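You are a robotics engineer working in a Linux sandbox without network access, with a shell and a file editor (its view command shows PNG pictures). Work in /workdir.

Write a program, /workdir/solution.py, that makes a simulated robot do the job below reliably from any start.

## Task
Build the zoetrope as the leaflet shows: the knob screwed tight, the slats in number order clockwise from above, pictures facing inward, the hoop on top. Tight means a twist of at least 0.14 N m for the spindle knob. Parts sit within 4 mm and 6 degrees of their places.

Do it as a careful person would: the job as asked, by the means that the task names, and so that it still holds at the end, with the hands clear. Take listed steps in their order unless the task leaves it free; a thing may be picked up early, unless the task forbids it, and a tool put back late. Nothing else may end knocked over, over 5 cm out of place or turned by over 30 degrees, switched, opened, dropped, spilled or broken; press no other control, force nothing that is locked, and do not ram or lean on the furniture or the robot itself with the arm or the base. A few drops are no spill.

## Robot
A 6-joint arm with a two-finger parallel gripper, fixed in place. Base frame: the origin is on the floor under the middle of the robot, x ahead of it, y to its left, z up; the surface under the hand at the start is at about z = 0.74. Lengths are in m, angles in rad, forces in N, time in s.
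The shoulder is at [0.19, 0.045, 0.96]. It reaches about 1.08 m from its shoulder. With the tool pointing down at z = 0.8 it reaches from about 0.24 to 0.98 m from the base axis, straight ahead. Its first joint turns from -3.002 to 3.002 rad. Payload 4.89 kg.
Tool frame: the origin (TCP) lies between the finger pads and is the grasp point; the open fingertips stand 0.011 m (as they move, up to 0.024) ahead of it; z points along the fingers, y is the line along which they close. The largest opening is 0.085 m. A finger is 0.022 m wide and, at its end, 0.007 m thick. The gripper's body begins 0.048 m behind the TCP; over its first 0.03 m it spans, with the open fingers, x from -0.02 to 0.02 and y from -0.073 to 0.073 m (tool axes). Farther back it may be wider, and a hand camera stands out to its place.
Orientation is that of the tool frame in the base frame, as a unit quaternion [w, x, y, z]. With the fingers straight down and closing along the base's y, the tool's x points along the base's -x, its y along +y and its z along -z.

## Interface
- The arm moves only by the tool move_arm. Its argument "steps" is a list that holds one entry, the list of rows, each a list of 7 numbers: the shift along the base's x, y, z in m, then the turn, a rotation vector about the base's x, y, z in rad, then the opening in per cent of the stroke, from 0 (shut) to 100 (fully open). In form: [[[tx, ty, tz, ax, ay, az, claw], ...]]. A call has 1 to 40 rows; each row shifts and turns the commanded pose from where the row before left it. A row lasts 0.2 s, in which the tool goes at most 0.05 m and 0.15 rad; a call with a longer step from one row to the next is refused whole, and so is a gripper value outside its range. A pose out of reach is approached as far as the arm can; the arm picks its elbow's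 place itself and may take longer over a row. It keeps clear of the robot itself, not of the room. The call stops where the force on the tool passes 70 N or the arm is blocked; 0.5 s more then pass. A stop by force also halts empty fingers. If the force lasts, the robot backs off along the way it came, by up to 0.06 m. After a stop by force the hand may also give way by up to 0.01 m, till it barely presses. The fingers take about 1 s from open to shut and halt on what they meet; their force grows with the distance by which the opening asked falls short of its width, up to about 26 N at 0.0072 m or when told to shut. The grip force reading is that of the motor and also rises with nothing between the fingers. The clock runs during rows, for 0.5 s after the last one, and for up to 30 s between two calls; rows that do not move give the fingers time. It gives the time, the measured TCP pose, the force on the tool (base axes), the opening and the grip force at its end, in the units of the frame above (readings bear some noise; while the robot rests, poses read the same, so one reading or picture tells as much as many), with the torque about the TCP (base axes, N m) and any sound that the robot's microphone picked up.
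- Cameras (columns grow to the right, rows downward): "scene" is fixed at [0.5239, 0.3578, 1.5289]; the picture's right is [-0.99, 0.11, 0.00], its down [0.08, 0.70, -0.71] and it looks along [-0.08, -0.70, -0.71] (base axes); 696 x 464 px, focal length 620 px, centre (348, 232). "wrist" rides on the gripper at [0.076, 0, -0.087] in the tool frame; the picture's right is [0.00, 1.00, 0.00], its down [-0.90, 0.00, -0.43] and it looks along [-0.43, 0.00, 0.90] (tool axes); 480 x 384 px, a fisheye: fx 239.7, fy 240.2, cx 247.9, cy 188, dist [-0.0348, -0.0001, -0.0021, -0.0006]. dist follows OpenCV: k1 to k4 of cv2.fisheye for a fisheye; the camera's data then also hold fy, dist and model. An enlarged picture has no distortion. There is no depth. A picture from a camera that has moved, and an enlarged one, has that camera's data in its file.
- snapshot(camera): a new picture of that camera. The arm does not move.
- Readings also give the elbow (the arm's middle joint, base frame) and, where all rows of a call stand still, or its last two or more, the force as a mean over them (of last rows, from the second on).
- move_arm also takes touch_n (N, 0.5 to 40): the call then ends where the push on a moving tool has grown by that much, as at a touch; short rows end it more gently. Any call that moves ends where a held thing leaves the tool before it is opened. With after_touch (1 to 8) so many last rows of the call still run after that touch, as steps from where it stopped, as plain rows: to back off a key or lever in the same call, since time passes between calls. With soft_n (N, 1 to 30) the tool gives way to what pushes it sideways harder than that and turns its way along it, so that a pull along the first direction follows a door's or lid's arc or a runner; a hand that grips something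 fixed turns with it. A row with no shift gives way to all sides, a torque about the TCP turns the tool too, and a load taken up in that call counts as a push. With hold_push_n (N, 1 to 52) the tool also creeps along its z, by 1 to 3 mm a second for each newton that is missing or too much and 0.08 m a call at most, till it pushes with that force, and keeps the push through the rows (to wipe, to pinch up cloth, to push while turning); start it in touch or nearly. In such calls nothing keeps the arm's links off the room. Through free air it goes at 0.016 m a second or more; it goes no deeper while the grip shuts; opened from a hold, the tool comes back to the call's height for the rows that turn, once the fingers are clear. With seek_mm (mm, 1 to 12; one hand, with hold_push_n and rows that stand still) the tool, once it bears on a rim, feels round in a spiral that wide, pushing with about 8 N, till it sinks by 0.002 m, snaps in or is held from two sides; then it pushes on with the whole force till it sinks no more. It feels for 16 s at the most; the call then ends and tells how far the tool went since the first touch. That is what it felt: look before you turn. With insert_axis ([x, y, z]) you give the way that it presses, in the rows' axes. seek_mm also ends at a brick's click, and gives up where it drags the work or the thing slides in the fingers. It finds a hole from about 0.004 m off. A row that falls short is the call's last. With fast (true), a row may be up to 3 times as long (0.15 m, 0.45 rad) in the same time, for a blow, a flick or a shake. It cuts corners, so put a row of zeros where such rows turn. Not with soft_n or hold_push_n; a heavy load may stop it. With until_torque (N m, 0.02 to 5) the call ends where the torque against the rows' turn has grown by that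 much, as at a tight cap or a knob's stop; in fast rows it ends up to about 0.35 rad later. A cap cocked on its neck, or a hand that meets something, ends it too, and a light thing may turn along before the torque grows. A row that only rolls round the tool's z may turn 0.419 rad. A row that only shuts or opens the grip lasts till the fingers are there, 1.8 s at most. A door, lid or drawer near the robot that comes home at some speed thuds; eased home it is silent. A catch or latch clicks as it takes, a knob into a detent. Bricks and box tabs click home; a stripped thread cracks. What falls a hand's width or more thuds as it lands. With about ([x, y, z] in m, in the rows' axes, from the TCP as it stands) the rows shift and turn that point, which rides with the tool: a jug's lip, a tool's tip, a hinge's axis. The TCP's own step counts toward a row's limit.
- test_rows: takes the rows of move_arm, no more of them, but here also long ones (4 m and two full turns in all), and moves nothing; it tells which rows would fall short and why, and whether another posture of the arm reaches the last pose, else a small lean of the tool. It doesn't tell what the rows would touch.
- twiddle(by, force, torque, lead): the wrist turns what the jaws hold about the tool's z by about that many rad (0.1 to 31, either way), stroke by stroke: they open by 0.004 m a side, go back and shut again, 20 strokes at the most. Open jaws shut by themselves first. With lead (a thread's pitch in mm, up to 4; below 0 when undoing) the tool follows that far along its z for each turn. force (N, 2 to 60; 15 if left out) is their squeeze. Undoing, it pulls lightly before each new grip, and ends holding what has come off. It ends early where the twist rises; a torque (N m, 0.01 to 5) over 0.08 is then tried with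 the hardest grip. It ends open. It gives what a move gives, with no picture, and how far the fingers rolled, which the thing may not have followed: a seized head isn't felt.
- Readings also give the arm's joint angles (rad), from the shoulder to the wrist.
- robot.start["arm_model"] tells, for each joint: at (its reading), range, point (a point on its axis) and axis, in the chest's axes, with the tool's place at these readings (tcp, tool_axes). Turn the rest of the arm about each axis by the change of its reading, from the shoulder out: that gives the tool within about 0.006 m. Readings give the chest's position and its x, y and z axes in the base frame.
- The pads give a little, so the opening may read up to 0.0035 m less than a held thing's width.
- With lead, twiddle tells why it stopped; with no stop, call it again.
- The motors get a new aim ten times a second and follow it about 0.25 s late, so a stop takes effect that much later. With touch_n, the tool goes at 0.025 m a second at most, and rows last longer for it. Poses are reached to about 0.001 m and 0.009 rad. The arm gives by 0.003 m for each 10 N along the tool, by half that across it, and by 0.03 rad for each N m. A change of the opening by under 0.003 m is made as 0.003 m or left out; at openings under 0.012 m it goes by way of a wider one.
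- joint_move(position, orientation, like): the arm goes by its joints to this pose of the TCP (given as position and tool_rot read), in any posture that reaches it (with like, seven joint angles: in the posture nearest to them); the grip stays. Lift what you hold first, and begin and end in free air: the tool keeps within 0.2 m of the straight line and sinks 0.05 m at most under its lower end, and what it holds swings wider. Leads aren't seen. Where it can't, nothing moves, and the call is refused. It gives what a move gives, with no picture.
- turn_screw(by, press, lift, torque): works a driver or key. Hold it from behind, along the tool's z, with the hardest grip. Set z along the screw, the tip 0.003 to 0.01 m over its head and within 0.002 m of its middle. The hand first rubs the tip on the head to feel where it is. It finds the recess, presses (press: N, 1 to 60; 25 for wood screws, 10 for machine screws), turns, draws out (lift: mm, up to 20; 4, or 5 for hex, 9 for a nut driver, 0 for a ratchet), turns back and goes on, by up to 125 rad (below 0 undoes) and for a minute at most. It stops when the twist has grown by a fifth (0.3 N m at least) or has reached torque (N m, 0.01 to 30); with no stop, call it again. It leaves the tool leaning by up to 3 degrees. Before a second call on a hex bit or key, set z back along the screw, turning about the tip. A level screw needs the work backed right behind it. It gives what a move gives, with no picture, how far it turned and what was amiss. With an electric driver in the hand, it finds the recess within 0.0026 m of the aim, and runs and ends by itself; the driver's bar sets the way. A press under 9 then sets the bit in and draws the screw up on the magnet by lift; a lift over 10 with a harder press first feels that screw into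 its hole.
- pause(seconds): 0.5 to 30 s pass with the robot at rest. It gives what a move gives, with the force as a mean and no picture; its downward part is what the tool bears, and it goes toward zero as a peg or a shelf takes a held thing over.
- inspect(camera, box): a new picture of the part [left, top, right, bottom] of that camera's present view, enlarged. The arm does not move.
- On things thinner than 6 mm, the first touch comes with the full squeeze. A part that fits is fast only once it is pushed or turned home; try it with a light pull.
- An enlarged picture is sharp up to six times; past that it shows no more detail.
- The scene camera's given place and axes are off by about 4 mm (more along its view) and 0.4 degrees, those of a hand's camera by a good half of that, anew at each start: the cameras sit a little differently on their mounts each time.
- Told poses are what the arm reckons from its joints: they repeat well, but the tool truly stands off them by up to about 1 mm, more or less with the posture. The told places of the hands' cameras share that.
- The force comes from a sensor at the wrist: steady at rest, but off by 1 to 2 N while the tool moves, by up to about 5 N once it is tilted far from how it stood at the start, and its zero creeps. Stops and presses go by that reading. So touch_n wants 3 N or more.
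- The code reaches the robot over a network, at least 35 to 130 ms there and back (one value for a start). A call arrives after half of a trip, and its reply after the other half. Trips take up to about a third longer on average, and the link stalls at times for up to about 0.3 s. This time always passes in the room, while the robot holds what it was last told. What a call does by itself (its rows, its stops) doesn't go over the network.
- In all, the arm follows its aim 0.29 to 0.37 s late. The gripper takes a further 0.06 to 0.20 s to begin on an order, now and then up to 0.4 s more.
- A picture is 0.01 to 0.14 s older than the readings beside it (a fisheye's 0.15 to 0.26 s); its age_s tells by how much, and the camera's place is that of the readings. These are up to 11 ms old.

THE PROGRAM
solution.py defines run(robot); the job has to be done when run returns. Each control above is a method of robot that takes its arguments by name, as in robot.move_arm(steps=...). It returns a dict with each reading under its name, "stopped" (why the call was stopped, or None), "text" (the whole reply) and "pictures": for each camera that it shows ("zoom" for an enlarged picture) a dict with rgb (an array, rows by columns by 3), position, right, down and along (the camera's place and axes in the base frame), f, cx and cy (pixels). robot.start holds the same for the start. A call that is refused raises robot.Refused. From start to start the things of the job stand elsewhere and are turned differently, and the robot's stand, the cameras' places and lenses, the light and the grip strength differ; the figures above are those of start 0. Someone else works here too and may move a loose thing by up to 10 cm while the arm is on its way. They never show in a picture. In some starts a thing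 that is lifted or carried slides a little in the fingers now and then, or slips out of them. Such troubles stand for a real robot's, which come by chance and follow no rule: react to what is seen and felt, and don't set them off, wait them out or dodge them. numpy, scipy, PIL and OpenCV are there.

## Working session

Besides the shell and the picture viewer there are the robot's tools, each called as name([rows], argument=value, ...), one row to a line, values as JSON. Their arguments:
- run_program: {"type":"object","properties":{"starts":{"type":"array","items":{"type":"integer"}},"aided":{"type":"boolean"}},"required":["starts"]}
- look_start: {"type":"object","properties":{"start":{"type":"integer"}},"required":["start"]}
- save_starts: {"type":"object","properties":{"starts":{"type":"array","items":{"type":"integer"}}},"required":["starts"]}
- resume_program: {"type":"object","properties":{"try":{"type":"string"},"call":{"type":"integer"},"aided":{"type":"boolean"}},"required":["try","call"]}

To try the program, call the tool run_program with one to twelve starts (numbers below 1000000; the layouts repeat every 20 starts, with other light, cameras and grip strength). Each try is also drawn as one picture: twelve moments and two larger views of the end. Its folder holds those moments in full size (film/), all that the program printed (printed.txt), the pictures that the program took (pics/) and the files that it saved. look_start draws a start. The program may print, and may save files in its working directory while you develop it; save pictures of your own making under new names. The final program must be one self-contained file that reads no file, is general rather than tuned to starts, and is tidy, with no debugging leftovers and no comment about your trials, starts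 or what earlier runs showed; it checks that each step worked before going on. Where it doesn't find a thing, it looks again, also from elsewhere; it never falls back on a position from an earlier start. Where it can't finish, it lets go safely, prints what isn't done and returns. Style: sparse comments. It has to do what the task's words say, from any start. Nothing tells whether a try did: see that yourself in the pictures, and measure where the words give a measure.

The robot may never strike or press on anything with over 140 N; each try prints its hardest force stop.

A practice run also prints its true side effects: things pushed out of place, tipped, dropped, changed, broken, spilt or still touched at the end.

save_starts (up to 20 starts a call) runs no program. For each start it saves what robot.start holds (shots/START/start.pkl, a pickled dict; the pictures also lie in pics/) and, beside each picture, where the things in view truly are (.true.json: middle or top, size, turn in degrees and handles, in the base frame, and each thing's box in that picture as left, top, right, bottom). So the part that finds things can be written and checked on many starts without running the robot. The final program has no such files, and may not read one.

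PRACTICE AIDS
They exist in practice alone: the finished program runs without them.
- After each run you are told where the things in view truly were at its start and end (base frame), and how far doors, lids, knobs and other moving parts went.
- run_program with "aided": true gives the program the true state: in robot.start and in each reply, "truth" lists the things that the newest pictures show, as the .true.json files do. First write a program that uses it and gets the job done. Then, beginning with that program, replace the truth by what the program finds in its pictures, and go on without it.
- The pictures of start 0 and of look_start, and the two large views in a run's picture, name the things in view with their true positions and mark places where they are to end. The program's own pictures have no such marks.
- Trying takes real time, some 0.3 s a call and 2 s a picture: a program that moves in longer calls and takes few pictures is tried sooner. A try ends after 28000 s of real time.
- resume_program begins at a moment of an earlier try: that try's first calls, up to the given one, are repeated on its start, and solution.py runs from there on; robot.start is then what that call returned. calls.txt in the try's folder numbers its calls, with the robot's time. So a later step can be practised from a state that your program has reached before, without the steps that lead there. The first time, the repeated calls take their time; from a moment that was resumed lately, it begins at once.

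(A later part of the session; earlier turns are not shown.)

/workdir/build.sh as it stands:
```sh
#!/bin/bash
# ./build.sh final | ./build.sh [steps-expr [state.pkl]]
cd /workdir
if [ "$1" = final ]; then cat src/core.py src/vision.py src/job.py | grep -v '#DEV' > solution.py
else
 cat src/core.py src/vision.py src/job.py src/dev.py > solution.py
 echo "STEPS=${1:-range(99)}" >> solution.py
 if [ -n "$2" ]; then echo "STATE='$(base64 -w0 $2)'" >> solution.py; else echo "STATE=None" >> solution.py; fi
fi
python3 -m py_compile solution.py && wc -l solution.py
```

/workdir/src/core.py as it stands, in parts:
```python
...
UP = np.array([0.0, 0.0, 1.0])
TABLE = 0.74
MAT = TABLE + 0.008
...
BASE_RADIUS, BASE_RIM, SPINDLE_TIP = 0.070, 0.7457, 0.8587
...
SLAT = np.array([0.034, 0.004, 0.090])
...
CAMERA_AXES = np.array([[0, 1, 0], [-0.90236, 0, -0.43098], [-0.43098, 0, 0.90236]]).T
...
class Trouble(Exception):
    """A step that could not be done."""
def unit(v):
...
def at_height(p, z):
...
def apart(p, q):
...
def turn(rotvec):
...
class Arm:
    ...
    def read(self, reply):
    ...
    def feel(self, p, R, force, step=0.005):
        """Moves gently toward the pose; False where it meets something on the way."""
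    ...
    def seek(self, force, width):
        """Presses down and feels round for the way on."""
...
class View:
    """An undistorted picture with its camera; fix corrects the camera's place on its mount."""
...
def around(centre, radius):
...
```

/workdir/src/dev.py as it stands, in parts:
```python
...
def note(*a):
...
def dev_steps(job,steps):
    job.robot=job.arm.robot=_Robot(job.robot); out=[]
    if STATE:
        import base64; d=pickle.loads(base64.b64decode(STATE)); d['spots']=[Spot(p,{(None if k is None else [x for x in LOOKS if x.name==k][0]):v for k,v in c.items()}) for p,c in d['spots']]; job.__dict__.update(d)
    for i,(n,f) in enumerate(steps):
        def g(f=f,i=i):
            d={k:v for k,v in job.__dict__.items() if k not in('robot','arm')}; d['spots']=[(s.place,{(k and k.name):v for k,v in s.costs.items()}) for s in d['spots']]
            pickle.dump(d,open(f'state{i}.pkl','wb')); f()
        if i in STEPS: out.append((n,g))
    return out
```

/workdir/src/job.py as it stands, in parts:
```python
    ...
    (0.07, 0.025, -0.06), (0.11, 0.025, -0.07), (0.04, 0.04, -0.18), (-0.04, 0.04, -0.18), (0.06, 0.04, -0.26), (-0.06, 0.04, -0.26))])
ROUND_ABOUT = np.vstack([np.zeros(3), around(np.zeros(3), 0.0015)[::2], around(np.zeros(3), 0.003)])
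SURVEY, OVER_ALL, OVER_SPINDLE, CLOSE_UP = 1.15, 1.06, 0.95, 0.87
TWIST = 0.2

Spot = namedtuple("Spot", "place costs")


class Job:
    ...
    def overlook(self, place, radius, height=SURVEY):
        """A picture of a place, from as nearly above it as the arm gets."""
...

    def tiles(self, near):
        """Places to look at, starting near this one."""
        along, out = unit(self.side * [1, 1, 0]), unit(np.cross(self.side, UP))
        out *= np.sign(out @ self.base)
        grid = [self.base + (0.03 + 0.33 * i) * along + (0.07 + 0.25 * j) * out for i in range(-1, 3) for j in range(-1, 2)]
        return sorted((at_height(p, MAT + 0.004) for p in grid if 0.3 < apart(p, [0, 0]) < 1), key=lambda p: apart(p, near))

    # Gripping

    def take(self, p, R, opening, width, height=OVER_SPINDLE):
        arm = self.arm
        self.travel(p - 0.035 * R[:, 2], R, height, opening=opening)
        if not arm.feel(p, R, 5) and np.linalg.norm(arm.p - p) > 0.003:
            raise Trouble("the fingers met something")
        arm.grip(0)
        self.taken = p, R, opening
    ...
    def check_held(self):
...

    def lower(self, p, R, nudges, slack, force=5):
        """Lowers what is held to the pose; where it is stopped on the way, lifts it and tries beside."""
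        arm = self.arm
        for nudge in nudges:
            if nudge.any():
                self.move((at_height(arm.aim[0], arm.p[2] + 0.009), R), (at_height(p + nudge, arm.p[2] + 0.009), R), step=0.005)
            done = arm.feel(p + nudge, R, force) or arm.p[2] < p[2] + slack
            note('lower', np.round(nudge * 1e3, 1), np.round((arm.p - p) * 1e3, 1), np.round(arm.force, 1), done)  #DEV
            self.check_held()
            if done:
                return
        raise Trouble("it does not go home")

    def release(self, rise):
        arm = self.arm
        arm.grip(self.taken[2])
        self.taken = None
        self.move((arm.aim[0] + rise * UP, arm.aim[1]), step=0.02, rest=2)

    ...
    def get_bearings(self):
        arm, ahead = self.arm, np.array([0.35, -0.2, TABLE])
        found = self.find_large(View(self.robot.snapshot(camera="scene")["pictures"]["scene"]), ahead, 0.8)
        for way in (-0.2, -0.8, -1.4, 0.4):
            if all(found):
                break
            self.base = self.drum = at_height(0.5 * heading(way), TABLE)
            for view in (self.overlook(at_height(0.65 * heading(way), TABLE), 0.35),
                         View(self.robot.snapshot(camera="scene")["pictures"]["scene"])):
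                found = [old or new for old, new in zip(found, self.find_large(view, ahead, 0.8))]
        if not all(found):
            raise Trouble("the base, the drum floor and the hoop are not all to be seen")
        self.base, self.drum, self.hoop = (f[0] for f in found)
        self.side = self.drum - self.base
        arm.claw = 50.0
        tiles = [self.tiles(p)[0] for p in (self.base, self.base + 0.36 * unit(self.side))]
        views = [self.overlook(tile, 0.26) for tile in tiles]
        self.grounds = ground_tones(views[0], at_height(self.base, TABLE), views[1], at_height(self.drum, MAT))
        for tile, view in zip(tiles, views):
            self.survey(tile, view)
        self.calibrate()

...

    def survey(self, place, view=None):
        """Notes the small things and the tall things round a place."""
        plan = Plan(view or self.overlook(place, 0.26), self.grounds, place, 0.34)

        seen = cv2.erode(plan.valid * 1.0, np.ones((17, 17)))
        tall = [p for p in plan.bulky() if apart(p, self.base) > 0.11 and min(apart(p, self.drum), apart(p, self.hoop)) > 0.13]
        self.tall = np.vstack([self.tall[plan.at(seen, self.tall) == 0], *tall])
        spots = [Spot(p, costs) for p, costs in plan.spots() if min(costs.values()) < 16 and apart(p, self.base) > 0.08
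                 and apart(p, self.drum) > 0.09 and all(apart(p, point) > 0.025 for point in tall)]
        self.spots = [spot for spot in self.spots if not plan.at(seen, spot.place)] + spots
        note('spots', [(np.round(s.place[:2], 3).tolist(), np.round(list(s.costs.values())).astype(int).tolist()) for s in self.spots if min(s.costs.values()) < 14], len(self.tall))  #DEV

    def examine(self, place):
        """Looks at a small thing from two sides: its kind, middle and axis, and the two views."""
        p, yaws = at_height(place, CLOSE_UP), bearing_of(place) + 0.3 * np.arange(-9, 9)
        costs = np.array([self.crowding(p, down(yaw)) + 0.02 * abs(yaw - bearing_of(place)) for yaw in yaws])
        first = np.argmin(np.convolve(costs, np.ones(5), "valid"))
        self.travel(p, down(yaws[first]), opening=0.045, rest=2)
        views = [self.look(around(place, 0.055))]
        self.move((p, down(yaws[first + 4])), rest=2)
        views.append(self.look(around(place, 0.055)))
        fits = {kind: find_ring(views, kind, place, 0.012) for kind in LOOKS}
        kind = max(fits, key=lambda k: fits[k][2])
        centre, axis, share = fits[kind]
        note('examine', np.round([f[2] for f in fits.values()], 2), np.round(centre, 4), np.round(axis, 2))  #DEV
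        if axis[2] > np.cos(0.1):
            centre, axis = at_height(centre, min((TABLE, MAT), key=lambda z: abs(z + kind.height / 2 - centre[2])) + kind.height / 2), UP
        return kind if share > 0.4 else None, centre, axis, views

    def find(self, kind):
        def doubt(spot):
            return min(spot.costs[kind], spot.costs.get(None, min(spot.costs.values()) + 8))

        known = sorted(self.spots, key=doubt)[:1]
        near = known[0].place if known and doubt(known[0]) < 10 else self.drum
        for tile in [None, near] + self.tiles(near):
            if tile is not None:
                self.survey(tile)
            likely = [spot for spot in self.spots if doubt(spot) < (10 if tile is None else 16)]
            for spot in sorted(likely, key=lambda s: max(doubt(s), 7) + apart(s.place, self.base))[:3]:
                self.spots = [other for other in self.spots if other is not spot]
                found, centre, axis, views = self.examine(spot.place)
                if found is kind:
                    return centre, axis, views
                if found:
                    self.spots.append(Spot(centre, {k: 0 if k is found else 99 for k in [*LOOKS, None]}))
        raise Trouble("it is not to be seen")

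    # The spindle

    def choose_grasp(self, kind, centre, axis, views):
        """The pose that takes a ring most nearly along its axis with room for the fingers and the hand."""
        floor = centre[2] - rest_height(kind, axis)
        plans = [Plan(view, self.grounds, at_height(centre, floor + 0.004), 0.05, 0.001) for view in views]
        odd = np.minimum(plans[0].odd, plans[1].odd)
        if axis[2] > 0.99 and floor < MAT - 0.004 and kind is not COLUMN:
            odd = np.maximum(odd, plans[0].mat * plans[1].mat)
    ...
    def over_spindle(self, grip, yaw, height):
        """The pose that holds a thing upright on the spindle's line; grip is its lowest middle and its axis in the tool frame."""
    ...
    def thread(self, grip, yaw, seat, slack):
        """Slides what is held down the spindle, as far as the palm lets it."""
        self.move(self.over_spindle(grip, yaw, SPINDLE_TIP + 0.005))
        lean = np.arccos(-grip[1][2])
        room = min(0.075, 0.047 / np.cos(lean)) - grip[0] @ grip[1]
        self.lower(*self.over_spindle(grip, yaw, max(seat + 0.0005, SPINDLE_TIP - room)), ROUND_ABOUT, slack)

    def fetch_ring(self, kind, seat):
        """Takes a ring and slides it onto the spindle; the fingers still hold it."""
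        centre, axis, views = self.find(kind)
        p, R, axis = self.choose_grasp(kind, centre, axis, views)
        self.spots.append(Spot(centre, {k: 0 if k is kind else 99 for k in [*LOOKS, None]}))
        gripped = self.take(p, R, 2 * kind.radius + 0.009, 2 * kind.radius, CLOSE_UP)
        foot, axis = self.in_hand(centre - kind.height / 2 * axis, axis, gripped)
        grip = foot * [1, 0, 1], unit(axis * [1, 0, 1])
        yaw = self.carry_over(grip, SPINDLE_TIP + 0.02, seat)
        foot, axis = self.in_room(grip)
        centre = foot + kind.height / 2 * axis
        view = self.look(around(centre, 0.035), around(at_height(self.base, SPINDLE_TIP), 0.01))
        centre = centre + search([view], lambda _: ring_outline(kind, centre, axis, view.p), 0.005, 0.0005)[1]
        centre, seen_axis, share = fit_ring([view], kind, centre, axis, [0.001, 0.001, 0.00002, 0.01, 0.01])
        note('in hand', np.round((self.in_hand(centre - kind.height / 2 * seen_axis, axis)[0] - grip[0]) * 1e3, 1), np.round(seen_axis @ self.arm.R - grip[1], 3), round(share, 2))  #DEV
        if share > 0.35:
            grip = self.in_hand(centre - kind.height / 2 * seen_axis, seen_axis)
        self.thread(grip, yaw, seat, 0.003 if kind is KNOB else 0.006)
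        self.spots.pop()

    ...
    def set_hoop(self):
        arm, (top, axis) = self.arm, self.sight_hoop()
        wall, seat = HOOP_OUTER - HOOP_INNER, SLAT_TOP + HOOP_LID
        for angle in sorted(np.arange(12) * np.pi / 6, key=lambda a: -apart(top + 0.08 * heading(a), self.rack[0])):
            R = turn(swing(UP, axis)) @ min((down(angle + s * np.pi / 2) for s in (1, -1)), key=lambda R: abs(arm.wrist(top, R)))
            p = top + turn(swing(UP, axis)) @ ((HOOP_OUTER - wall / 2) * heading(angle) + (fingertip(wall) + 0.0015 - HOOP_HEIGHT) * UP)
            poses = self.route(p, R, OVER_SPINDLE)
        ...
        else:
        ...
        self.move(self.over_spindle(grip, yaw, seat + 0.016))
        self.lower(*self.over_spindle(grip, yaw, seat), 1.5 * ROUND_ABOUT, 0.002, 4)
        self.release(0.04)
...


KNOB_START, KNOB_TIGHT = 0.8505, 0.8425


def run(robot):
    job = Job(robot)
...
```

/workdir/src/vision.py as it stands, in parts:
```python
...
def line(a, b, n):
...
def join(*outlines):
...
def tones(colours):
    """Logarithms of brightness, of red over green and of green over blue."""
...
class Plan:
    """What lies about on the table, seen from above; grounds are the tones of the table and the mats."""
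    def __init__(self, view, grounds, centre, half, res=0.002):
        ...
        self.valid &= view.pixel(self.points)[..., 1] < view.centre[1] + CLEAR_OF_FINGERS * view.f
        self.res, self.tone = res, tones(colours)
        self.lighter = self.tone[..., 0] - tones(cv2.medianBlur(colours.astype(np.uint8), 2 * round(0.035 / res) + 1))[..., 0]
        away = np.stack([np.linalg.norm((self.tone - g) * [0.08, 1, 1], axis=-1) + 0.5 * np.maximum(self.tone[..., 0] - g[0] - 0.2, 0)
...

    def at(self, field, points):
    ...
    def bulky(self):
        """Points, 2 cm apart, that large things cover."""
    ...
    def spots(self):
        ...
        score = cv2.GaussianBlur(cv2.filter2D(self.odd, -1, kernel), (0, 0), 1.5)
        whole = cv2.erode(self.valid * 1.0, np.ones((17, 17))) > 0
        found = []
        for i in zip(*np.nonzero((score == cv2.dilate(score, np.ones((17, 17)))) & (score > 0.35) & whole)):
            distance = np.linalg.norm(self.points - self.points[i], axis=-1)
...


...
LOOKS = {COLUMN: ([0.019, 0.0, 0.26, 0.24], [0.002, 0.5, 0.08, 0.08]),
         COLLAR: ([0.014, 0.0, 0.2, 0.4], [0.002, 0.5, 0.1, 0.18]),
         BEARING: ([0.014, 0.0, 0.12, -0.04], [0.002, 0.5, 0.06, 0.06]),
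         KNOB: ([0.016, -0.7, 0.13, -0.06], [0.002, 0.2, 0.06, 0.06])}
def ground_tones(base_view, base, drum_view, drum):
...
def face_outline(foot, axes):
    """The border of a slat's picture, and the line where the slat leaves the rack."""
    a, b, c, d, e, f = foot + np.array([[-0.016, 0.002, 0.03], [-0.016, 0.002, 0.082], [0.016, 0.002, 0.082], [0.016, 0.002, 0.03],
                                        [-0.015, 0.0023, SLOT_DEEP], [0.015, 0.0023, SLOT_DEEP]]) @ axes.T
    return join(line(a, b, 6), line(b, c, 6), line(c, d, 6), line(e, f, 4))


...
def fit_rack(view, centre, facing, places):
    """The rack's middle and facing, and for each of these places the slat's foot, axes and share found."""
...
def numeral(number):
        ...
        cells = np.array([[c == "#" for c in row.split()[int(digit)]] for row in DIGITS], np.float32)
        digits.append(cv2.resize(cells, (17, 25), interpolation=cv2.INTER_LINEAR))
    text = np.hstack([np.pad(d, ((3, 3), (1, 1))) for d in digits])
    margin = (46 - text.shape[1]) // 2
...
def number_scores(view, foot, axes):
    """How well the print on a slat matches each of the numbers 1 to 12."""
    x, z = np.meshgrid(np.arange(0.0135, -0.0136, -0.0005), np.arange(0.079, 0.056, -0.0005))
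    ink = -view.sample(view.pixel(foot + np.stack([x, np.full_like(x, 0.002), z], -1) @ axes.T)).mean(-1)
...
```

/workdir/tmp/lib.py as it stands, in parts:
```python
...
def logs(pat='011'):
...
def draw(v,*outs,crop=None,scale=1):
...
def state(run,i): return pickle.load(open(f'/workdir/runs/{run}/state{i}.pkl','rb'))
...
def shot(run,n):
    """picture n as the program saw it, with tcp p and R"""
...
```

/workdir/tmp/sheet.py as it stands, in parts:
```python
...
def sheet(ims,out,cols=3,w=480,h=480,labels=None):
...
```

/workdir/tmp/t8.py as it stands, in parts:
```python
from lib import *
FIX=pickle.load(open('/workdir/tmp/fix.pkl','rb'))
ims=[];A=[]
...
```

```bash
cd /workdir && python3 - <<'E'
s=open('src/vision.py').read()
a=s.index('    a, b, c, d, e, f = foot + np.array([[-0.016'); b=s.index('    return join(line(a, b, 6)')
s=s[:a]+'''    corners = [(-0.0158, 0.03), (-0.0158, 0.0824), (0.0158, 0.0824), (0.0158, 0.03), (-0.015, 0.009), (0.015, 0.009)]
    a, b, c, d, e, f = foot + np.array([[x, SLAT[1] / 2, z] for x, z in corners]) @ axes.T
'''+s[b:]
s=s.replace("np.arange(0.079, 0.056, -0.0005)","np.arange(0.0785, 0.0555, -0.0005)")
open('src/vision.py','w').write(s)
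t=open('tmp/t8.py').read()
t=t.replace("FIX=pickle.load(open('/workdir/tmp/fix.pkl','rb'))","FIX=pickle.load(open('/workdir/tmp/fix2.pkl','rb'))").replace("0.079, 0.056","0.0785, 0.0555")
open('tmp/t8.py','w').write(t)
E
cat > tmp/mk.py <<'E'
from lib import *
F=pickle.load(open('/workdir/tmp/fix.pkl','rb'))
for k in F: F[k][:3]+=CAMERA_AXES.T@[0,0,0.0025]
pickle.dump(F,open('/workdir/tmp/fix2.pkl','wb'))
E
python3 tmp/mk.py; python3 tmp/t8.py
```

```text
22 [-1.1908  0.4288] 0.002 1.0 [ 4  9  5 11  2  7 10  3  6  1  8 12] 0.81 -0.02 [1.7 1.9] 0.31
24 [0.3887 0.1921] 0.004 1.0 [ 4  9  5 11  2  7 10  3  6  1  8 12] 0.84 0.02 [0.9 1.7] 0.3
26 [-0.4842 -0.4112] -0.008 0.95 [ 4  9  5 11  2  7 10  3  6  1  8 12] 0.8 -0.02 [1.3 2.1] 0.3
29 [0.557  0.8087] 0.014 1.0 [ 4  9  5 11  2  7 10  3  6  1  8 12] 0.84 0.03 [0.9 1.4] 0.3
30 [0.8485 0.8626] 0.01 1.0 [ 4  9  5 11  2  7 10  3  6  1  8 12] 0.84 0.02 [1.2 0.9] 0.29
31 [-1.4702 -0.1452] -0.008 1.0 [ 4  9  5 11  2  7 10  3  6  1  8 12] 0.82 -0.0 [1.7 1.8] 0.29
33 [0.531  1.3452] -0.014 1.0 [ 4  9  5 11  2  7 10  3  6  1  8 12] 0.81 -0.01 [1.2 1.2] 0.3
34 [0.3722 0.3776] 0.007 1.0 [ 4  9  5 11  2  7 10  3  6  1  8 12] 0.82 -0.01 [0.7 1.7] 0.28
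37 [1.4223 1.1991] -0.0 1.0 [ 4  9  5 11  2  7 10  3  6  1  8 12] 0.85 0.03 [1.9 0.6] 0.29
39 [-0.7879  0.8533] 0.003 1.0 [ 4  9  5 11  2  7 10  3  6  1  8 12] 0.83 0.01 [1.  1.2] 0.32
```

View /workdir/tmp/a.png

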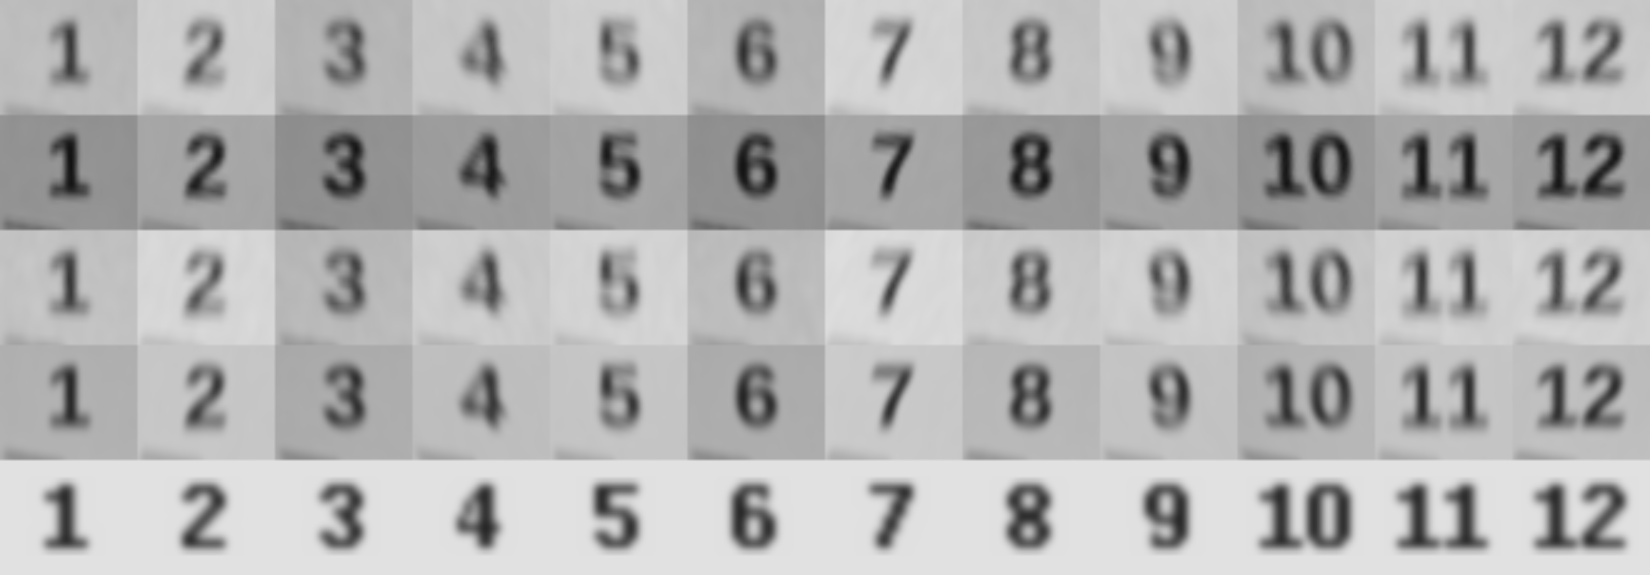

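```bash
cd /workdir && cat > tmp/v2.py <<'E'
from lib import *
import lib
FIX=pickle.load(open('/workdir/tmp/fix2.pkl','rb'))
D=[]
order=np.array([4,9,5,11,2,7,10,3,6,1,8,12])-1
for s,L in logs():
    if s not in FIX: continue
    sl=np.array([t['centre'] for t in L['truth'] if 'slat' in t['name']]); yaw=np.radians([t['yaw'] for t in L['truth'] if 'slat' in t['name']][0])
    q=sl@turn(yaw*UP); C=at_height(turn(yaw*UP)@((q.max(0)+q.min(0))/2),MAT); F=yaw-np.pi/2
    v=View([c for c in L['pics'] if c['tag']=='rack'][0],FIX[s])
    c2,f2,fits=fit_rack(v,C,F,range(12)); D.append((v,fits))
def test(name):
    w=[]
    for v,fits in D:
        M=np.zeros((12,12))
        for i in range(12): M[order[i]]=lib.number_scores(v,*fits[i][:2])
        d=np.diag(M); S=d[:,None]+d[None]-M-M.T+np.eye(12)*9; O=d[:,None]-M+np.eye(12)*9
        w.append((S.min().round(2),tuple(int(k)+1 for k in np.unravel_index(S.argmin(),S.shape)),O.min().round(2),tuple(int(k)+1 for k in np.unravel_index(O.argmin(),S.shape)),d.mean().round(2)))
    print(name,' '.join(f'{a}{b}/{c}{d}' for a,b,c,d,e in w[:5]),'|',min(x[0] for x in w),min(x[2] for x in w),np.mean([x[4] for x in w]).round(3))
test('now')
base=list(lib.DIGITS)
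def mk(wd,ht,gap,blur):
    def numeral(number):
        digits=[cv2.resize(np.array([[c=="#" for c in row.split()[int(d)]] for row in lib.DIGITS],np.float32),(wd,ht),interpolation=cv2.INTER_LINEAR) for d in str(number)]
        text=np.hstack([np.pad(d,((3,3),(gap//2,gap-gap//2))) for d in digits]); m=(46-text.shape[1])//2
        return cv2.GaussianBlur(np.pad(text,((0,0),(m,46-text.shape[1]-m))),(0,0),blur)
    lib.numeral=numeral
for a in [(16,25,3,1.6),(17,24,2,1.6),(16,24,3,1.6),(16,24,3,2),(17,25,2,2),(16,26,3,1.6)]: mk(*a); test(a)
lib.DIGITS="""
.####. ..##.. .####. .####. ...##. .##### .####. ###### .####. .####.
##..## ####.. ##..## ##..## ..###. .#.... ##...# ....## ##..## ##..##
##..## ..##.. ....## ....## .#.##. ##.... ##.... ...##. ##..## ##..##
##..## ..##.. ...##. ..###. .#.##. #####. #####. ...##. .####. ##..##
##..## ..##.. ..##.. ...##. #..##. ##..## ##..## ..##.. .####. .#####
##..## ..##.. .##... ....## ###### ....## ##..## ..##.. ##..## ....##
##..## ..##.. ##.... ##..## ...##. ##..## ##..## .##... ##..## #...##
.####. ###### ###### .####. ...##. .####. .####. .##... .####. .####.
""".strip().splitlines()
for a in [(17,25,2,1.6),(16,25,3,1.6),(16,24,3,2)]: mk(*a); test(a)
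E
python3 tmp/v2.py
```

```text
now 0.19(6, 8)/-0.02(5, 6) 0.2(6, 8)/0.02(5, 6) 0.21(6, 8)/-0.02(5, 6) 0.2(6, 8)/0.03(8, 6) 0.2(6, 8)/0.02(5, 6) | 0.18 -0.02 0.863
(16, 25, 3, 1.6) 0.2(5, 6)/-0.01(5, 6) 0.22(5, 6)/0.03(5, 6) 0.22(5, 6)/-0.0(5, 6) 0.23(5, 6)/0.03(5, 6) 0.22(5, 6)/0.03(8, 6) | 0.2 -0.01 0.885
(17, 24, 2, 1.6) 0.17(6, 8)/-0.0(5, 6) 0.22(5, 6)/0.02(5, 6) 0.19(6, 8)/0.0(8, 6) 0.21(6, 8)/0.03(5, 6) 0.22(5, 6)/0.02(5, 6) | 0.17 -0.0 0.867
(16, 24, 3, 1.6) 0.22(5, 6)/0.01(5, 6) 0.22(5, 6)/0.03(5, 6) 0.22(5, 6)/0.02(5, 6) 0.21(5, 6)/0.03(5, 6) 0.22(5, 6)/0.03(5, 6) | 0.19 0.01 0.887
(16, 24, 3, 2) 0.22(5, 6)/0.01(8, 6) 0.22(5, 6)/0.04(5, 6) 0.22(5, 6)/0.02(8, 6) 0.21(5, 6)/0.04(5, 6) 0.22(5, 6)/0.04(5, 6) | 0.2 0.01 0.884
(17, 25, 2, 2) 0.18(6, 8)/-0.01(5, 6) 0.19(6, 8)/0.03(5, 6) 0.21(6, 8)/-0.01(5, 6) 0.19(6, 8)/0.04(8, 6) 0.19(6, 8)/0.03(5, 6) | 0.18 -0.01 0.865
(16, 26, 3, 1.6) 0.22(5, 6)/-0.01(5, 6) 0.21(5, 6)/0.0(5, 6) 0.22(5, 6)/-0.0(5, 6) 0.2(5, 6)/0.0(5, 6) 0.21(5, 6)/0.01(5, 6) | 0.2 -0.01 0.87
(17, 25, 2, 1.6) 0.08(5, 6)/0.01(5, 6) 0.09(5, 6)/0.03(5, 6) 0.07(5, 6)/0.0(5, 6) 0.09(5, 6)/0.03(5, 6) 0.09(5, 6)/0.03(5, 6) | 0.07 0.0 0.859
(16, 25, 3, 1.6) 0.07(5, 6)/-0.01(5, 6) 0.08(5, 6)/0.01(5, 6) 0.07(5, 6)/-0.01(5, 6) 0.08(5, 6)/0.01(5, 6) 0.08(5, 6)/0.01(5, 6) | 0.07 -0.01 0.881
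(16, 24, 3, 2) 0.07(5, 6)/-0.0(5, 6) 0.09(5, 6)/0.03(5, 6) 0.07(5, 6)/-0.0(5, 6) 0.09(5, 6)/0.03(5, 6) 0.09(5, 6)/0.03(5, 6) | 0.07 -0.0 0.882
```

```bash
cd /workdir && python3 - <<'E'
s=open('src/vision.py').read()
s=s.replace("cv2.resize(cells, (17, 25), interpolation=cv2.INTER_LINEAR)","cv2.resize(cells, (16, 24))").replace("np.pad(d, ((3, 3), (1, 1)))","np.pad(d, ((3, 3), (1, 2)))")
open('src/vision.py','w').write(s)

s=open('src/job.py').read()
def rep(a,b,new):
    global s
    i=s.index(a); j=s.index(b,i)
    s=s[:i]+new+s[j:]
s=s.replace('''Spot = namedtuple("Spot", "place costs")
''','''Spot = namedtuple("Spot", "place costs examined")


def known_spot(place, kind):
    return Spot(place, {k: 0 if k is kind else np.inf for k in LOOKS}, True)
''')
rep('    def tiles(self, near):','    # Gripping','''    def tile(self, i, j):
        """A place to look at, i steps from the base toward the drum floor's mat and j steps away from the robot."""
        along, out = unit(self.side * [1, 1, 0]), unit(np.cross(self.side, UP))
        out *= np.sign(out @ self.base)
        return at_height(self.base + (0.03 + 0.33 * i) * along + (0.22 * j - 0.05) * out, MAT + 0.004)

    def tiles(self, near):
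        grid = [self.tile(i, j) for i in range(-1, 3) for j in range(-1, 3)]
        return sorted((p for p in grid if 0.3 < apart(p, [0, 0]) < 0.95), key=lambda p: apart(p, near))

''')
rep('    def lower(self, p, R, nudges','    def release(self','''    def lower(self, p, R, slack):
        """Lowers what is held to the pose's height, feeling round for the way on where it is stopped."""
        arm = self.arm
        for _ in range(3):
            arm.feel(at_height(arm.aim[0], p[2]), R, 5)
            note('lower', np.round((arm.p - p) * 1e3, 1), np.round(arm.force, 1))  #DEV
            self.check_held()
            if arm.p[2] > p[2] + slack:
                arm.seek(8, 4)
                note('seek', np.round((arm.p - p) * 1e3, 1), np.round(arm.force, 1), arm.reply['stopped'])  #DEV
                self.check_held()
            if arm.p[2] < p[2] + slack:
                return
        raise Trouble("it does not go home")

''')
s=s.replace('''        tiles = [self.tiles(p)[0] for p in (self.base, self.base + 0.36 * unit(self.side))]
        views = [self.overlook(tile, 0.26) for tile in tiles]
        self.grounds = ground_tones(views[0], at_height(self.base, TABLE), views[1], at_height(self.drum, MAT))
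''','''        tiles = [self.tile(i, j) for i, j in ((0, 0), (0, 1), (1, 1), (1, 0))]
        views = [self.overlook(tile, 0.26) for tile in tiles]
        self.grounds = ground_tones(views[0], at_height(self.base, TABLE), views[-1], at_height(self.drum, MAT))
''')
rep('    def survey(self, place','    def examine(self','''    def survey(self, place, view=None):
        """Notes the small things and the tall things round a place."""
        plan = Plan(view or self.overlook(place, 0.26), self.grounds, place, 0.34)
        tall = [p for p in plan.bulky() if apart(p, self.base) > 0.11 and min(apart(p, self.drum), apart(p, self.hoop)) > 0.13]
        self.tall = np.vstack([self.tall[plan.at(plan.valid, self.tall) == 0], *tall])
        spots = [spot for spot in self.spots if not plan.at(plan.whole, spot.place)]
        for p, costs in plan.spots():
            same = [spot for spot in self.spots if spot.examined and apart(spot.place, p) < 0.012]
            if min(costs.values()) < 16 and apart(p, self.base) > 0.08 and apart(p, self.drum) > 0.09 \\
                    and all(apart(p, point) > 0.025 for point in tall):
                spots.append(same[0] if same else Spot(p, costs, False))
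        self.spots = spots
        note('spots', [(np.round(s.place[:2], 3).tolist(), np.minimum(99, np.round(list(s.costs.values()))).astype(int).tolist()) for s in self.spots], len(self.tall))  #DEV

''')
rep('    def find(self, kind):','    # The spindle','''    def find(self, kind):
        """Examines the likely spots; where the thing is at none, looks about afresh, and at last at the unlikely ones."""
        near = min(self.spots, key=lambda spot: spot.costs[kind]).place if self.spots else self.drum
        for tile, doubt in [(None, 10), (near, 10)] + [(tile, 12) for tile in self.tiles(near)] + [(None, np.inf)]:
            if tile is not None:
                self.survey(tile)
            for spot in sorted((spot for spot in self.spots if spot.costs[kind] < doubt), key=lambda spot: spot.costs[kind])[:6]:
                self.spots = [other for other in self.spots if other is not spot]
                found, centre, axis, views = self.examine(spot.place)
                if found is kind:
                    return centre, axis, views
                self.spots.append(known_spot(centre if found else spot.place, found))
        self.spots = []
        raise Trouble("it is not to be seen")

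''')
s=s.replace("self.spots.append(Spot(centre, {k: 0 if k is kind else 99 for k in [*LOOKS, None]}))","self.spots.append(known_spot(centre, kind))")
s=s.replace("SPINDLE_TIP - room)), ROUND_ABOUT, slack)","SPINDLE_TIP - room)), slack)")
s=s.replace("self.lower(*self.over_spindle(grip, yaw, seat), 1.5 * ROUND_ABOUT, 0.002, 4)","self.lower(*self.over_spindle(grip, yaw, seat), 0.002)")
s=s.replace("ROUND_ABOUT = np.vstack([np.zeros(3), around(np.zeros(3), 0.0015)[::2], around(np.zeros(3), 0.003)])\n","")
s=s.replace("\n\nKNOB_START, KNOB_TIGHT = 0.8505, 0.8425\n","")
s=s.replace("TWIST = 0.2\n","KNOB_START, KNOB_TIGHT, TWIST = 0.8505, 0.843, 0.2\n")
open('src/job.py','w').write(s)

s=open('src/vision.py').read()
s=s.replace('''        self.res, self.tone = res, tones(colours)
''','''        self.whole = cv2.erode(self.valid * 1.0, np.ones((17, 17))) > 0
        self.res, self.tone = res, tones(colours)
''').replace('''        whole = cv2.erode(self.valid * 1.0, np.ones((17, 17))) > 0
        found = []''','''        found = []''').replace("(score > 0.35) & whole)","(score > 0.35) & self.whole)")
open('src/vision.py','w').write(s)

s=open('src/dev.py').read()
s=s.replace("d['spots']=[Spot(p,{(None if k is None else [x for x in LOOKS if x.name==k][0]):v for k,v in c.items()}) for p,c in d['spots']]","d['spots']=[Spot(p,{[x for x in LOOKS if x.name==k][0]:v for k,v in c.items()},e) for p,c,e in d['spots']]")
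s=s.replace("d['spots']=[(s.place,{(k and k.name):v for k,v in s.costs.items()}) for s in d['spots']]","d['spots']=[(s.place,{k.name:v for k,v in s.costs.items()},s.examined) for s in d['spots']]")
open('src/dev.py','w').write(s)
E
./build.sh 'range(10)'
```

```text
1332 solution.py
```

run_program(starts=[1], aided=true)

```text
start 1: the program ran to its end; ended at 438 s after 215 calls; force stops 0; side effects: none; picture: runs/017_start1/film.png
truly, at the start (base frame, m): wooden column middle [0.348, -0.243, 0.755], turned 8.0 degrees; brass collar middle [0.754, -0.174, 0.752], turned 43.0 degrees; ball bearing middle [0.689, -0.29, 0.752], turned -150.0 degrees; drum floor middle [0.61, -0.115, 0.762], turned 42.0 degrees; brass collar middle [0.548, -0.303, 0.752], turned -29.0 degrees; picture slat middle [0.284, -0.694, 0.793], turned -141.0 degrees; picture slat middle [0.284, -0.623, 0.793], turned -141.0 degrees; picture slat middle [0.214, -0.751, 0.793], turned -141.0 degrees; picture slat middle [0.145, -0.737, 0.793], turned -141.0 degrees; picture slat middle [0.214, -0.68, 0.793], turned -141.0 degrees; picture slat middle [0.249, -0.722, 0.793], turned -141.0 degrees; picture slat middle [0.318, -0.594, 0.793], turned -141.0 degrees; picture slat middle [0.319, -0.665, 0.793], turned -141.0 degrees; picture slat middle [0.179, -0.708, 0.793], turned -141.0 degrees; picture slat middle [0.18, -0.779, 0.793], turned -141.0 degrees; picture slat middle [0.249, -0.651, 0.793], turned -141.0 degrees
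truly, at the end (base frame, m): brass collar middle [0.402, -0.41, 0.838], turned 27.0 degrees; drum floor middle [0.402, -0.411, 0.819], turned -9.0 degrees; picture slat middle [0.473, -0.383, 0.854], turned -69.0 degrees; picture slat middle [0.475, -0.422, 0.854], turned -99.0 degrees; picture slat middle [0.214, -0.751, 0.793], turned -141.0 degrees; picture slat middle [0.145, -0.737, 0.793], turned -141.0 degrees; picture slat middle [0.214, -0.68, 0.793], turned -141.0 degrees; picture slat middle [0.249, -0.723, 0.793], turned -141.0 degrees; picture slat middle [0.319, -0.594, 0.793], turned -141.0 degrees; picture slat middle [0.319, -0.665, 0.793], turned -141.0 degrees; picture slat middle [0.179, -0.709, 0.793], turned -141.0 degrees; picture slat middle [0.18, -0.78, 0.793], turned -141.0 degrees; picture slat middle [0.249, -0.651, 0.793], turned -141.0 degrees; picture slat middle [0.354, -0.637, 0.793], turned -141.0 degrees; top hoop middle [0.12, -0.558, 0.755], turned 99.0 degrees; spindle knob middle [0.402, -0.41, 0.851], turned 40.0 degrees
The zoetrope is built.
```

```bash
cd /workdir; grep -v '] pic' runs/017_start1/notes.txt | cut -c1-240; cat runs/017_start1/printed.txt
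```

```text
[c0 p0] == finding the parts 0
[c13 p5] spots [([0.547, -0.304], [9, 3, 9, 28]), ([0.347, -0.244], [2, 9, 23, 37])] 76
[c13 p5] spots [([0.347, -0.244], [2, 9, 23, 37]), ([0.717, -0.336], [27, 9, 2, 2]), ([0.549, -0.304], [15, 5, 2, 26])] 222
[c13 p5] spots [([0.347, -0.244], [2, 9, 23, 37]), ([0.724, -0.327], [19, 7, 1, 3]), ([0.55, -0.305], [20, 1, 94, 99]), ([0.69, -0.291], [29, 9, 2, 35]), ([0.756, -0.177], [15, 6, 1, 23])] 235
[c13 p5] spots [([0.347, -0.244], [2, 9, 23, 37]), ([0.724, -0.327], [19, 7, 1, 3]), ([0.756, -0.177], [15, 6, 1, 23]), ([0.72, -0.326], [19, 11, 5, 1]), ([0.548, -0.304], [11, 4, 4, 25]), ([0.688, -0.288], [17, 8, 1, 22])] 344
[c16 p6] drum [array([ 0.6112, -0.1166,  0.7625]), array([ 0.0003, -0.0015,  1.    ]), np.float64(0.20941938296487092)] 1.0
[c27 p11] tip - rim [0.25 0.25]
[c27 p11] fix [ 0.0027 -0.0012 -0.0018 -0.0006 -0.0066  0.0084] [ 0.4028 -0.4099  0.7457] [ 0.6099 -0.1148  0.7636] 1.0
[c27 p11] == the column 21
[c32 p13] examine [0.84 0.28 0.47 0.38] [ 0.348  -0.2431  0.7535] [-0. -0.  1.]
[c33 p13] grasp 0.07 yaw 2.79 lean 0.0 crowd 0.0
[c37 p13] grip 0.032 [-0.2 -0.2 -0.5] [-0.2  0.2  0.3]
[c42 p14] in hand [1.  0.2 0. ] [0.016 0.008 0.   ] 0.6
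[c44 p14] lower [-0.5  0.9 32. ] [ 0.6  0.3 -0.9]
[c45 p14] STOPPED move_arm stopped in row 5: it sank and bears again, or is held from two sides; the commanded pose is now the measured one
[c45 p14] seek [-0.8  1.2 -1.2] [-0.9  1.4  5.1] stopped in row 5: it sank and bears again, or is held from two sides; the commanded pose is now the measured one
[c49 p15] seat [-1.  -0.2  0.4] 0.65
[c49 p15] == the lower collar 59
[c54 p17] examine [0.22 0.95 0.32 0.43] [ 0.548 -0.303  0.751] [ 0.01 -0.    1.  ]
[c55 p17] grasp 0.0 yaw -0.87 lean 0.0 crowd 0.0
[c59 p17] grip 0.0238 [-0.3  0.3 -0.5] [-0.1  0.2 -0.1]
[c64 p18] in hand [0.1 0.4 0. ] [ 0.002 -0.002 -0.   ] 0.85
[c66 p18] lower [ 0.2 -0.2  0.5] [-0.3  0.3  0. ]
[c70 p19] seat [ 0.  -0.4  0.1] 0.8
[c70 p19] == the bearing 85
[c75 p21] examine [0.26 0.23 0.38 0.69] [ 0.7219 -0.3282  0.7468] [0.01 0.   1.  ]
[c80 p23] examine [0.23 0.81 0.31 0.37] [ 0.7533 -0.174   0.7524] [0. 0. 1.]
[c85 p25] examine [0.26 0.38 0.97 0.38] [ 0.6888 -0.2895  0.7512] [-0. -0.  1.]
[c86 p25] grasp 0.0 yaw -0.7 lean 0.0 crowd 0.0
[c90 p25] grip 0.0273 [0.4 0.2 0.1] [-0.2  0.2  0.1]
[c95 p26] in hand [0.2 0.4 0. ] [0.002 0.006 0.   ] 0.68
[c97 p26] lower [ 1.   0.2 45.7] [-0.6  0.5 -0.2]
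[c98 p26] STOPPED move_arm stopped in row 5: it sank and bears again, or is held from two sides; the commanded pose is now the measured one
[c98 p26] seek [-1.1 -0.   0.1] [-0.5  0.6  4.6] stopped in row 5: it sank and bears again, or is held from two sides; the commanded pose is now the measured one
[c102 p27] seat [-0.7 -0.4 -0.5] 0.76
[c102 p27] == the drum floor 133
[c105 p28] drum [array([ 0.61  , -0.1149,  0.7638]), array([0.0004, 0.0005, 1.    ]), np.float64(0.1988373237404338)] 0.9490740740740741
[c109 p28] grip 0.0316 [-0.6 -0.1 -0.1] [0.1 0.  0.7]
[c114 p29] in hand [0.3 0.1 0.2] [-0.001  0.001  0.   ] 1.0
[c116 p29] lower [-0.1 -0.2 -0. ] [-0.2  0.3 -1.3]
[c119 p30] drum on [ 0.2 -0.1 -0.1] [ 0.001 -0.002  1.   ] 0.96
[c119 p30] == the upper collar 153
[c124 p32] examine [0.21 0.95 0.32 0.46] [ 0.7538 -0.1736  0.7506] [0.01 0.   1.  ]
[c125 p32] grasp 0.02 yaw -1.05 lean 0.0 crowd 0.0
[c129 p32] grip 0.023 [-0.6  0.1 -0.9] [ 0.1 -0.4  0.6]
[c134 p33] in hand [0.4 0.4 0. ] [0.003 0.01  0.   ] 0.83
[c136 p33] lower [-0.1 -0.3  7.7] [-0.1 -0.1 -0.3]
[c137 p33] STOPPED move_arm stopped in row 5: it sank and bears again, or is held from two sides; the commanded pose is now the measured one
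[c137 p33] seek [-1.   0.5 -0.5] [-1.   1.7  6.5] stopped in row 5: it sank and bears again, or is held from two sides; the commanded pose is now the measured one
[c141 p34] seat [-0.8 -0.2 -1.1] 0.8
[c141 p34] == the knob 186
[c146 p36] examine [0.27 0.21 0.39 0.68] [ 0.7219 -0.3283  0.7471] [-0.02  0.01  1.  ]
[c147 p36] grasp 0.13 yaw -1.4 lean 0.0 crowd 0.0
[c151 p36] grip 0.0277 [-0.6 -0.4  0.1] [-0.2  0.2  0. ]
[c156 p37] in hand [ 0.3  0.4 -0. ] [-0.006 -0.005  0.   ] 0.54
[c158 p37] lower [-0.8  0.5  6.5] [ 0.8  0.1 -0.5]
[c159 p37] STOPPED move_arm stopped in row 5: it sank and bears again, or is held from two sides; the commanded pose is now the measured one
[c159 p37] seek [-0.3  0.3 -0.2] [0.2 1.8 6.9] stopped in row 5: it sank and bears again, or is held from two sides; the commanded pose is now the measured one
[c161 p37] == tightening the knob 215
[c163 p37] twiddle 18.675 None [-0.0004 -0.0002  0.8497] 0.0413
[c164 p37] twiddle 15.708 None [-0.0011  0.0001  0.8473] 0.0413
[c165 p37] twiddle 2.234 the twist at the wrist rose to the torque asked for [ 0.0001 -0.0001  0.847 ] 0.0413
[c169 p38] seat [-0.3 -0.2 -0.8] 0.67
[c169 p38] == slat 1 381
[c172 p39] rough rack 0.79 [ 0.2434 -0.6857  0.748 ] 2.23
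[c175 p40] rack [ 0.2473 -0.6859  0.748 ] 2.249 [1.  1.  1.  1.  1.  1.  1.  0.6 0.8 0.7 0.9 1. ] [ 4  9  5 11  2  7 10  3  6  1  8 12] 0.43
[c178 p41] slat 1 [ 0.2822 -0.6931  0.748 ] -0.034 0.73 0.55 0.6 [-0.1 -0. ]
[c184 p41] grip 0.0039 [-0.2 -0.4 -0.7] [-0.1  0.8 -0.1]
[c186 p41] lean 0 3
[c188 p42] held [ 0.24 -0.42 -0.48 -0.39 -0.3 ] 1.0
[c188 p42] phase 216 216
[c188 p42] slots [-0.48  0.68  0.15] -0.008 1.0
[c193 p42] insert [ 0.13  0.28 -0.03] [-0.44  0.19  0.57] [0.4 0.  1.3]
[c196 p43] stands [0.28 1.13] 0.44
[c196 p43] == slat 2 412
[c199 p44] slat 2 [ 0.2829 -0.6224  0.748 ] -0.034 1.0 0.87 0.68 [ 0.3 -0.3]
[c205 p44] grip 0.0039 [-0.1 -0.1 -1.4] [-0.8  1.   0.1]
[c207 p44] lean 0 0
[c209 p45] held [  0.41   0.65  -1.22  -5.07 -14.82] 1.0
[c209 p45] phase 213 201
[c209 p45] slots [-0.82  0.16 -0.4 ] 0.003 0.97
[c212 p45] insert [-0.14  0.06 -1.93] [-0.56  0.2   1.67] [-0.4  0.7  0.1]
[c215 p46] stands [ 1.22 -4.88] 0.5
The zoetrope is built.
```

View /workdir/runs/017_start1/film.png

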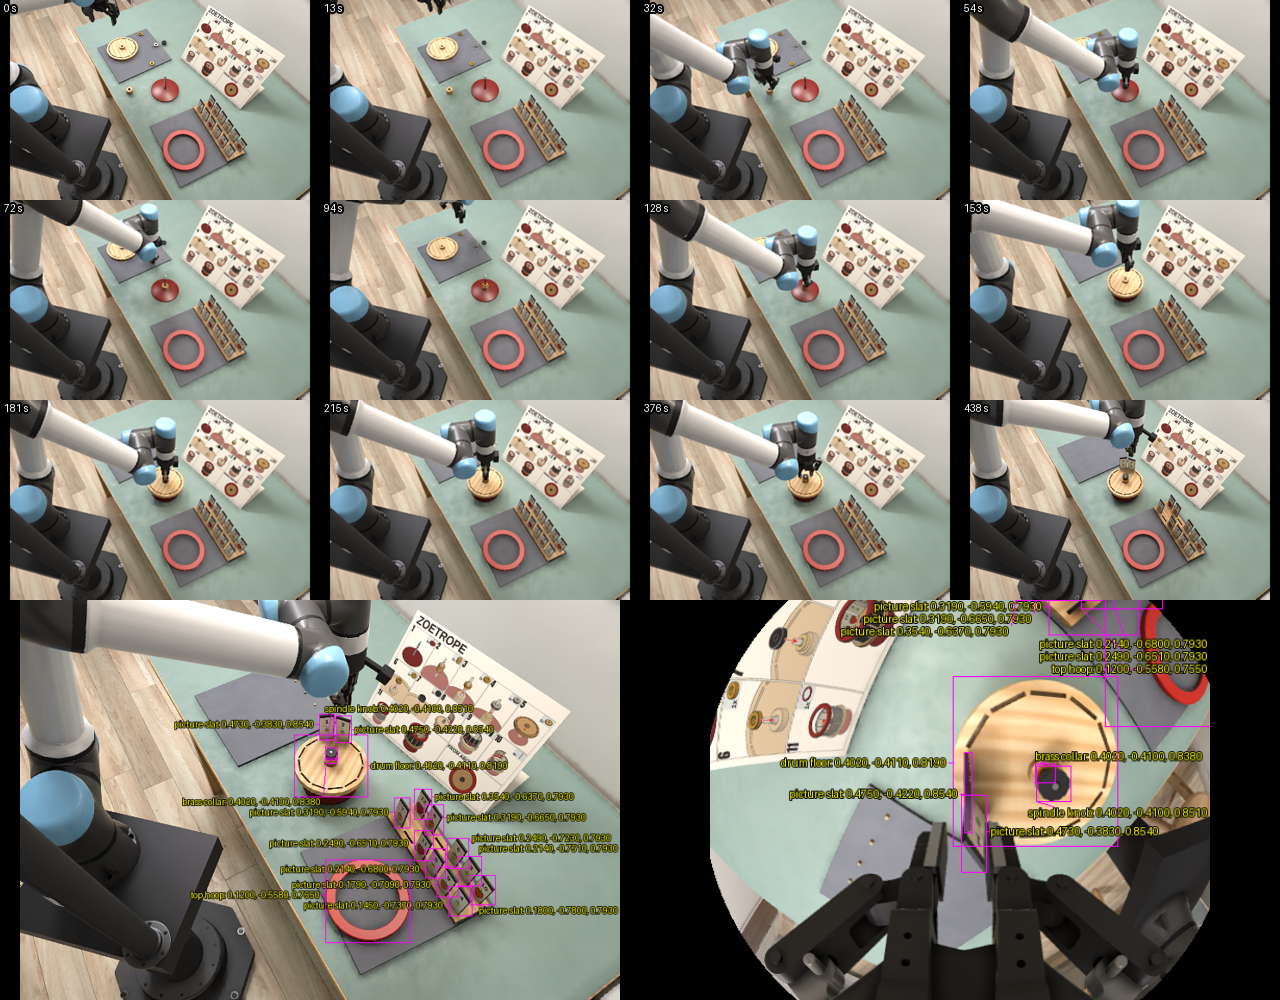

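```bash
cd /workdir && cat > tmp/v3.py <<'E'
from lib import *
r='017_start1'; S=state(r,9); fix=S['fix']; ims=[]
v=View(shot(r,41),fix); c,f,sl=fit_rack(v,*S['rack'],range(12)); ims.append(draw(v,*[face_outline(*s[:2]) for s in sl.values()]))
for n in (42,43,45,46): ims.append(draw(View(shot(r,n),fix)))
ims.append(draw(View(shot(r,39),fix)))
sheet(ims,'tmp/a.png',3,640,640)
E
python3 tmp/v3.py
```

```text
(no output)
```

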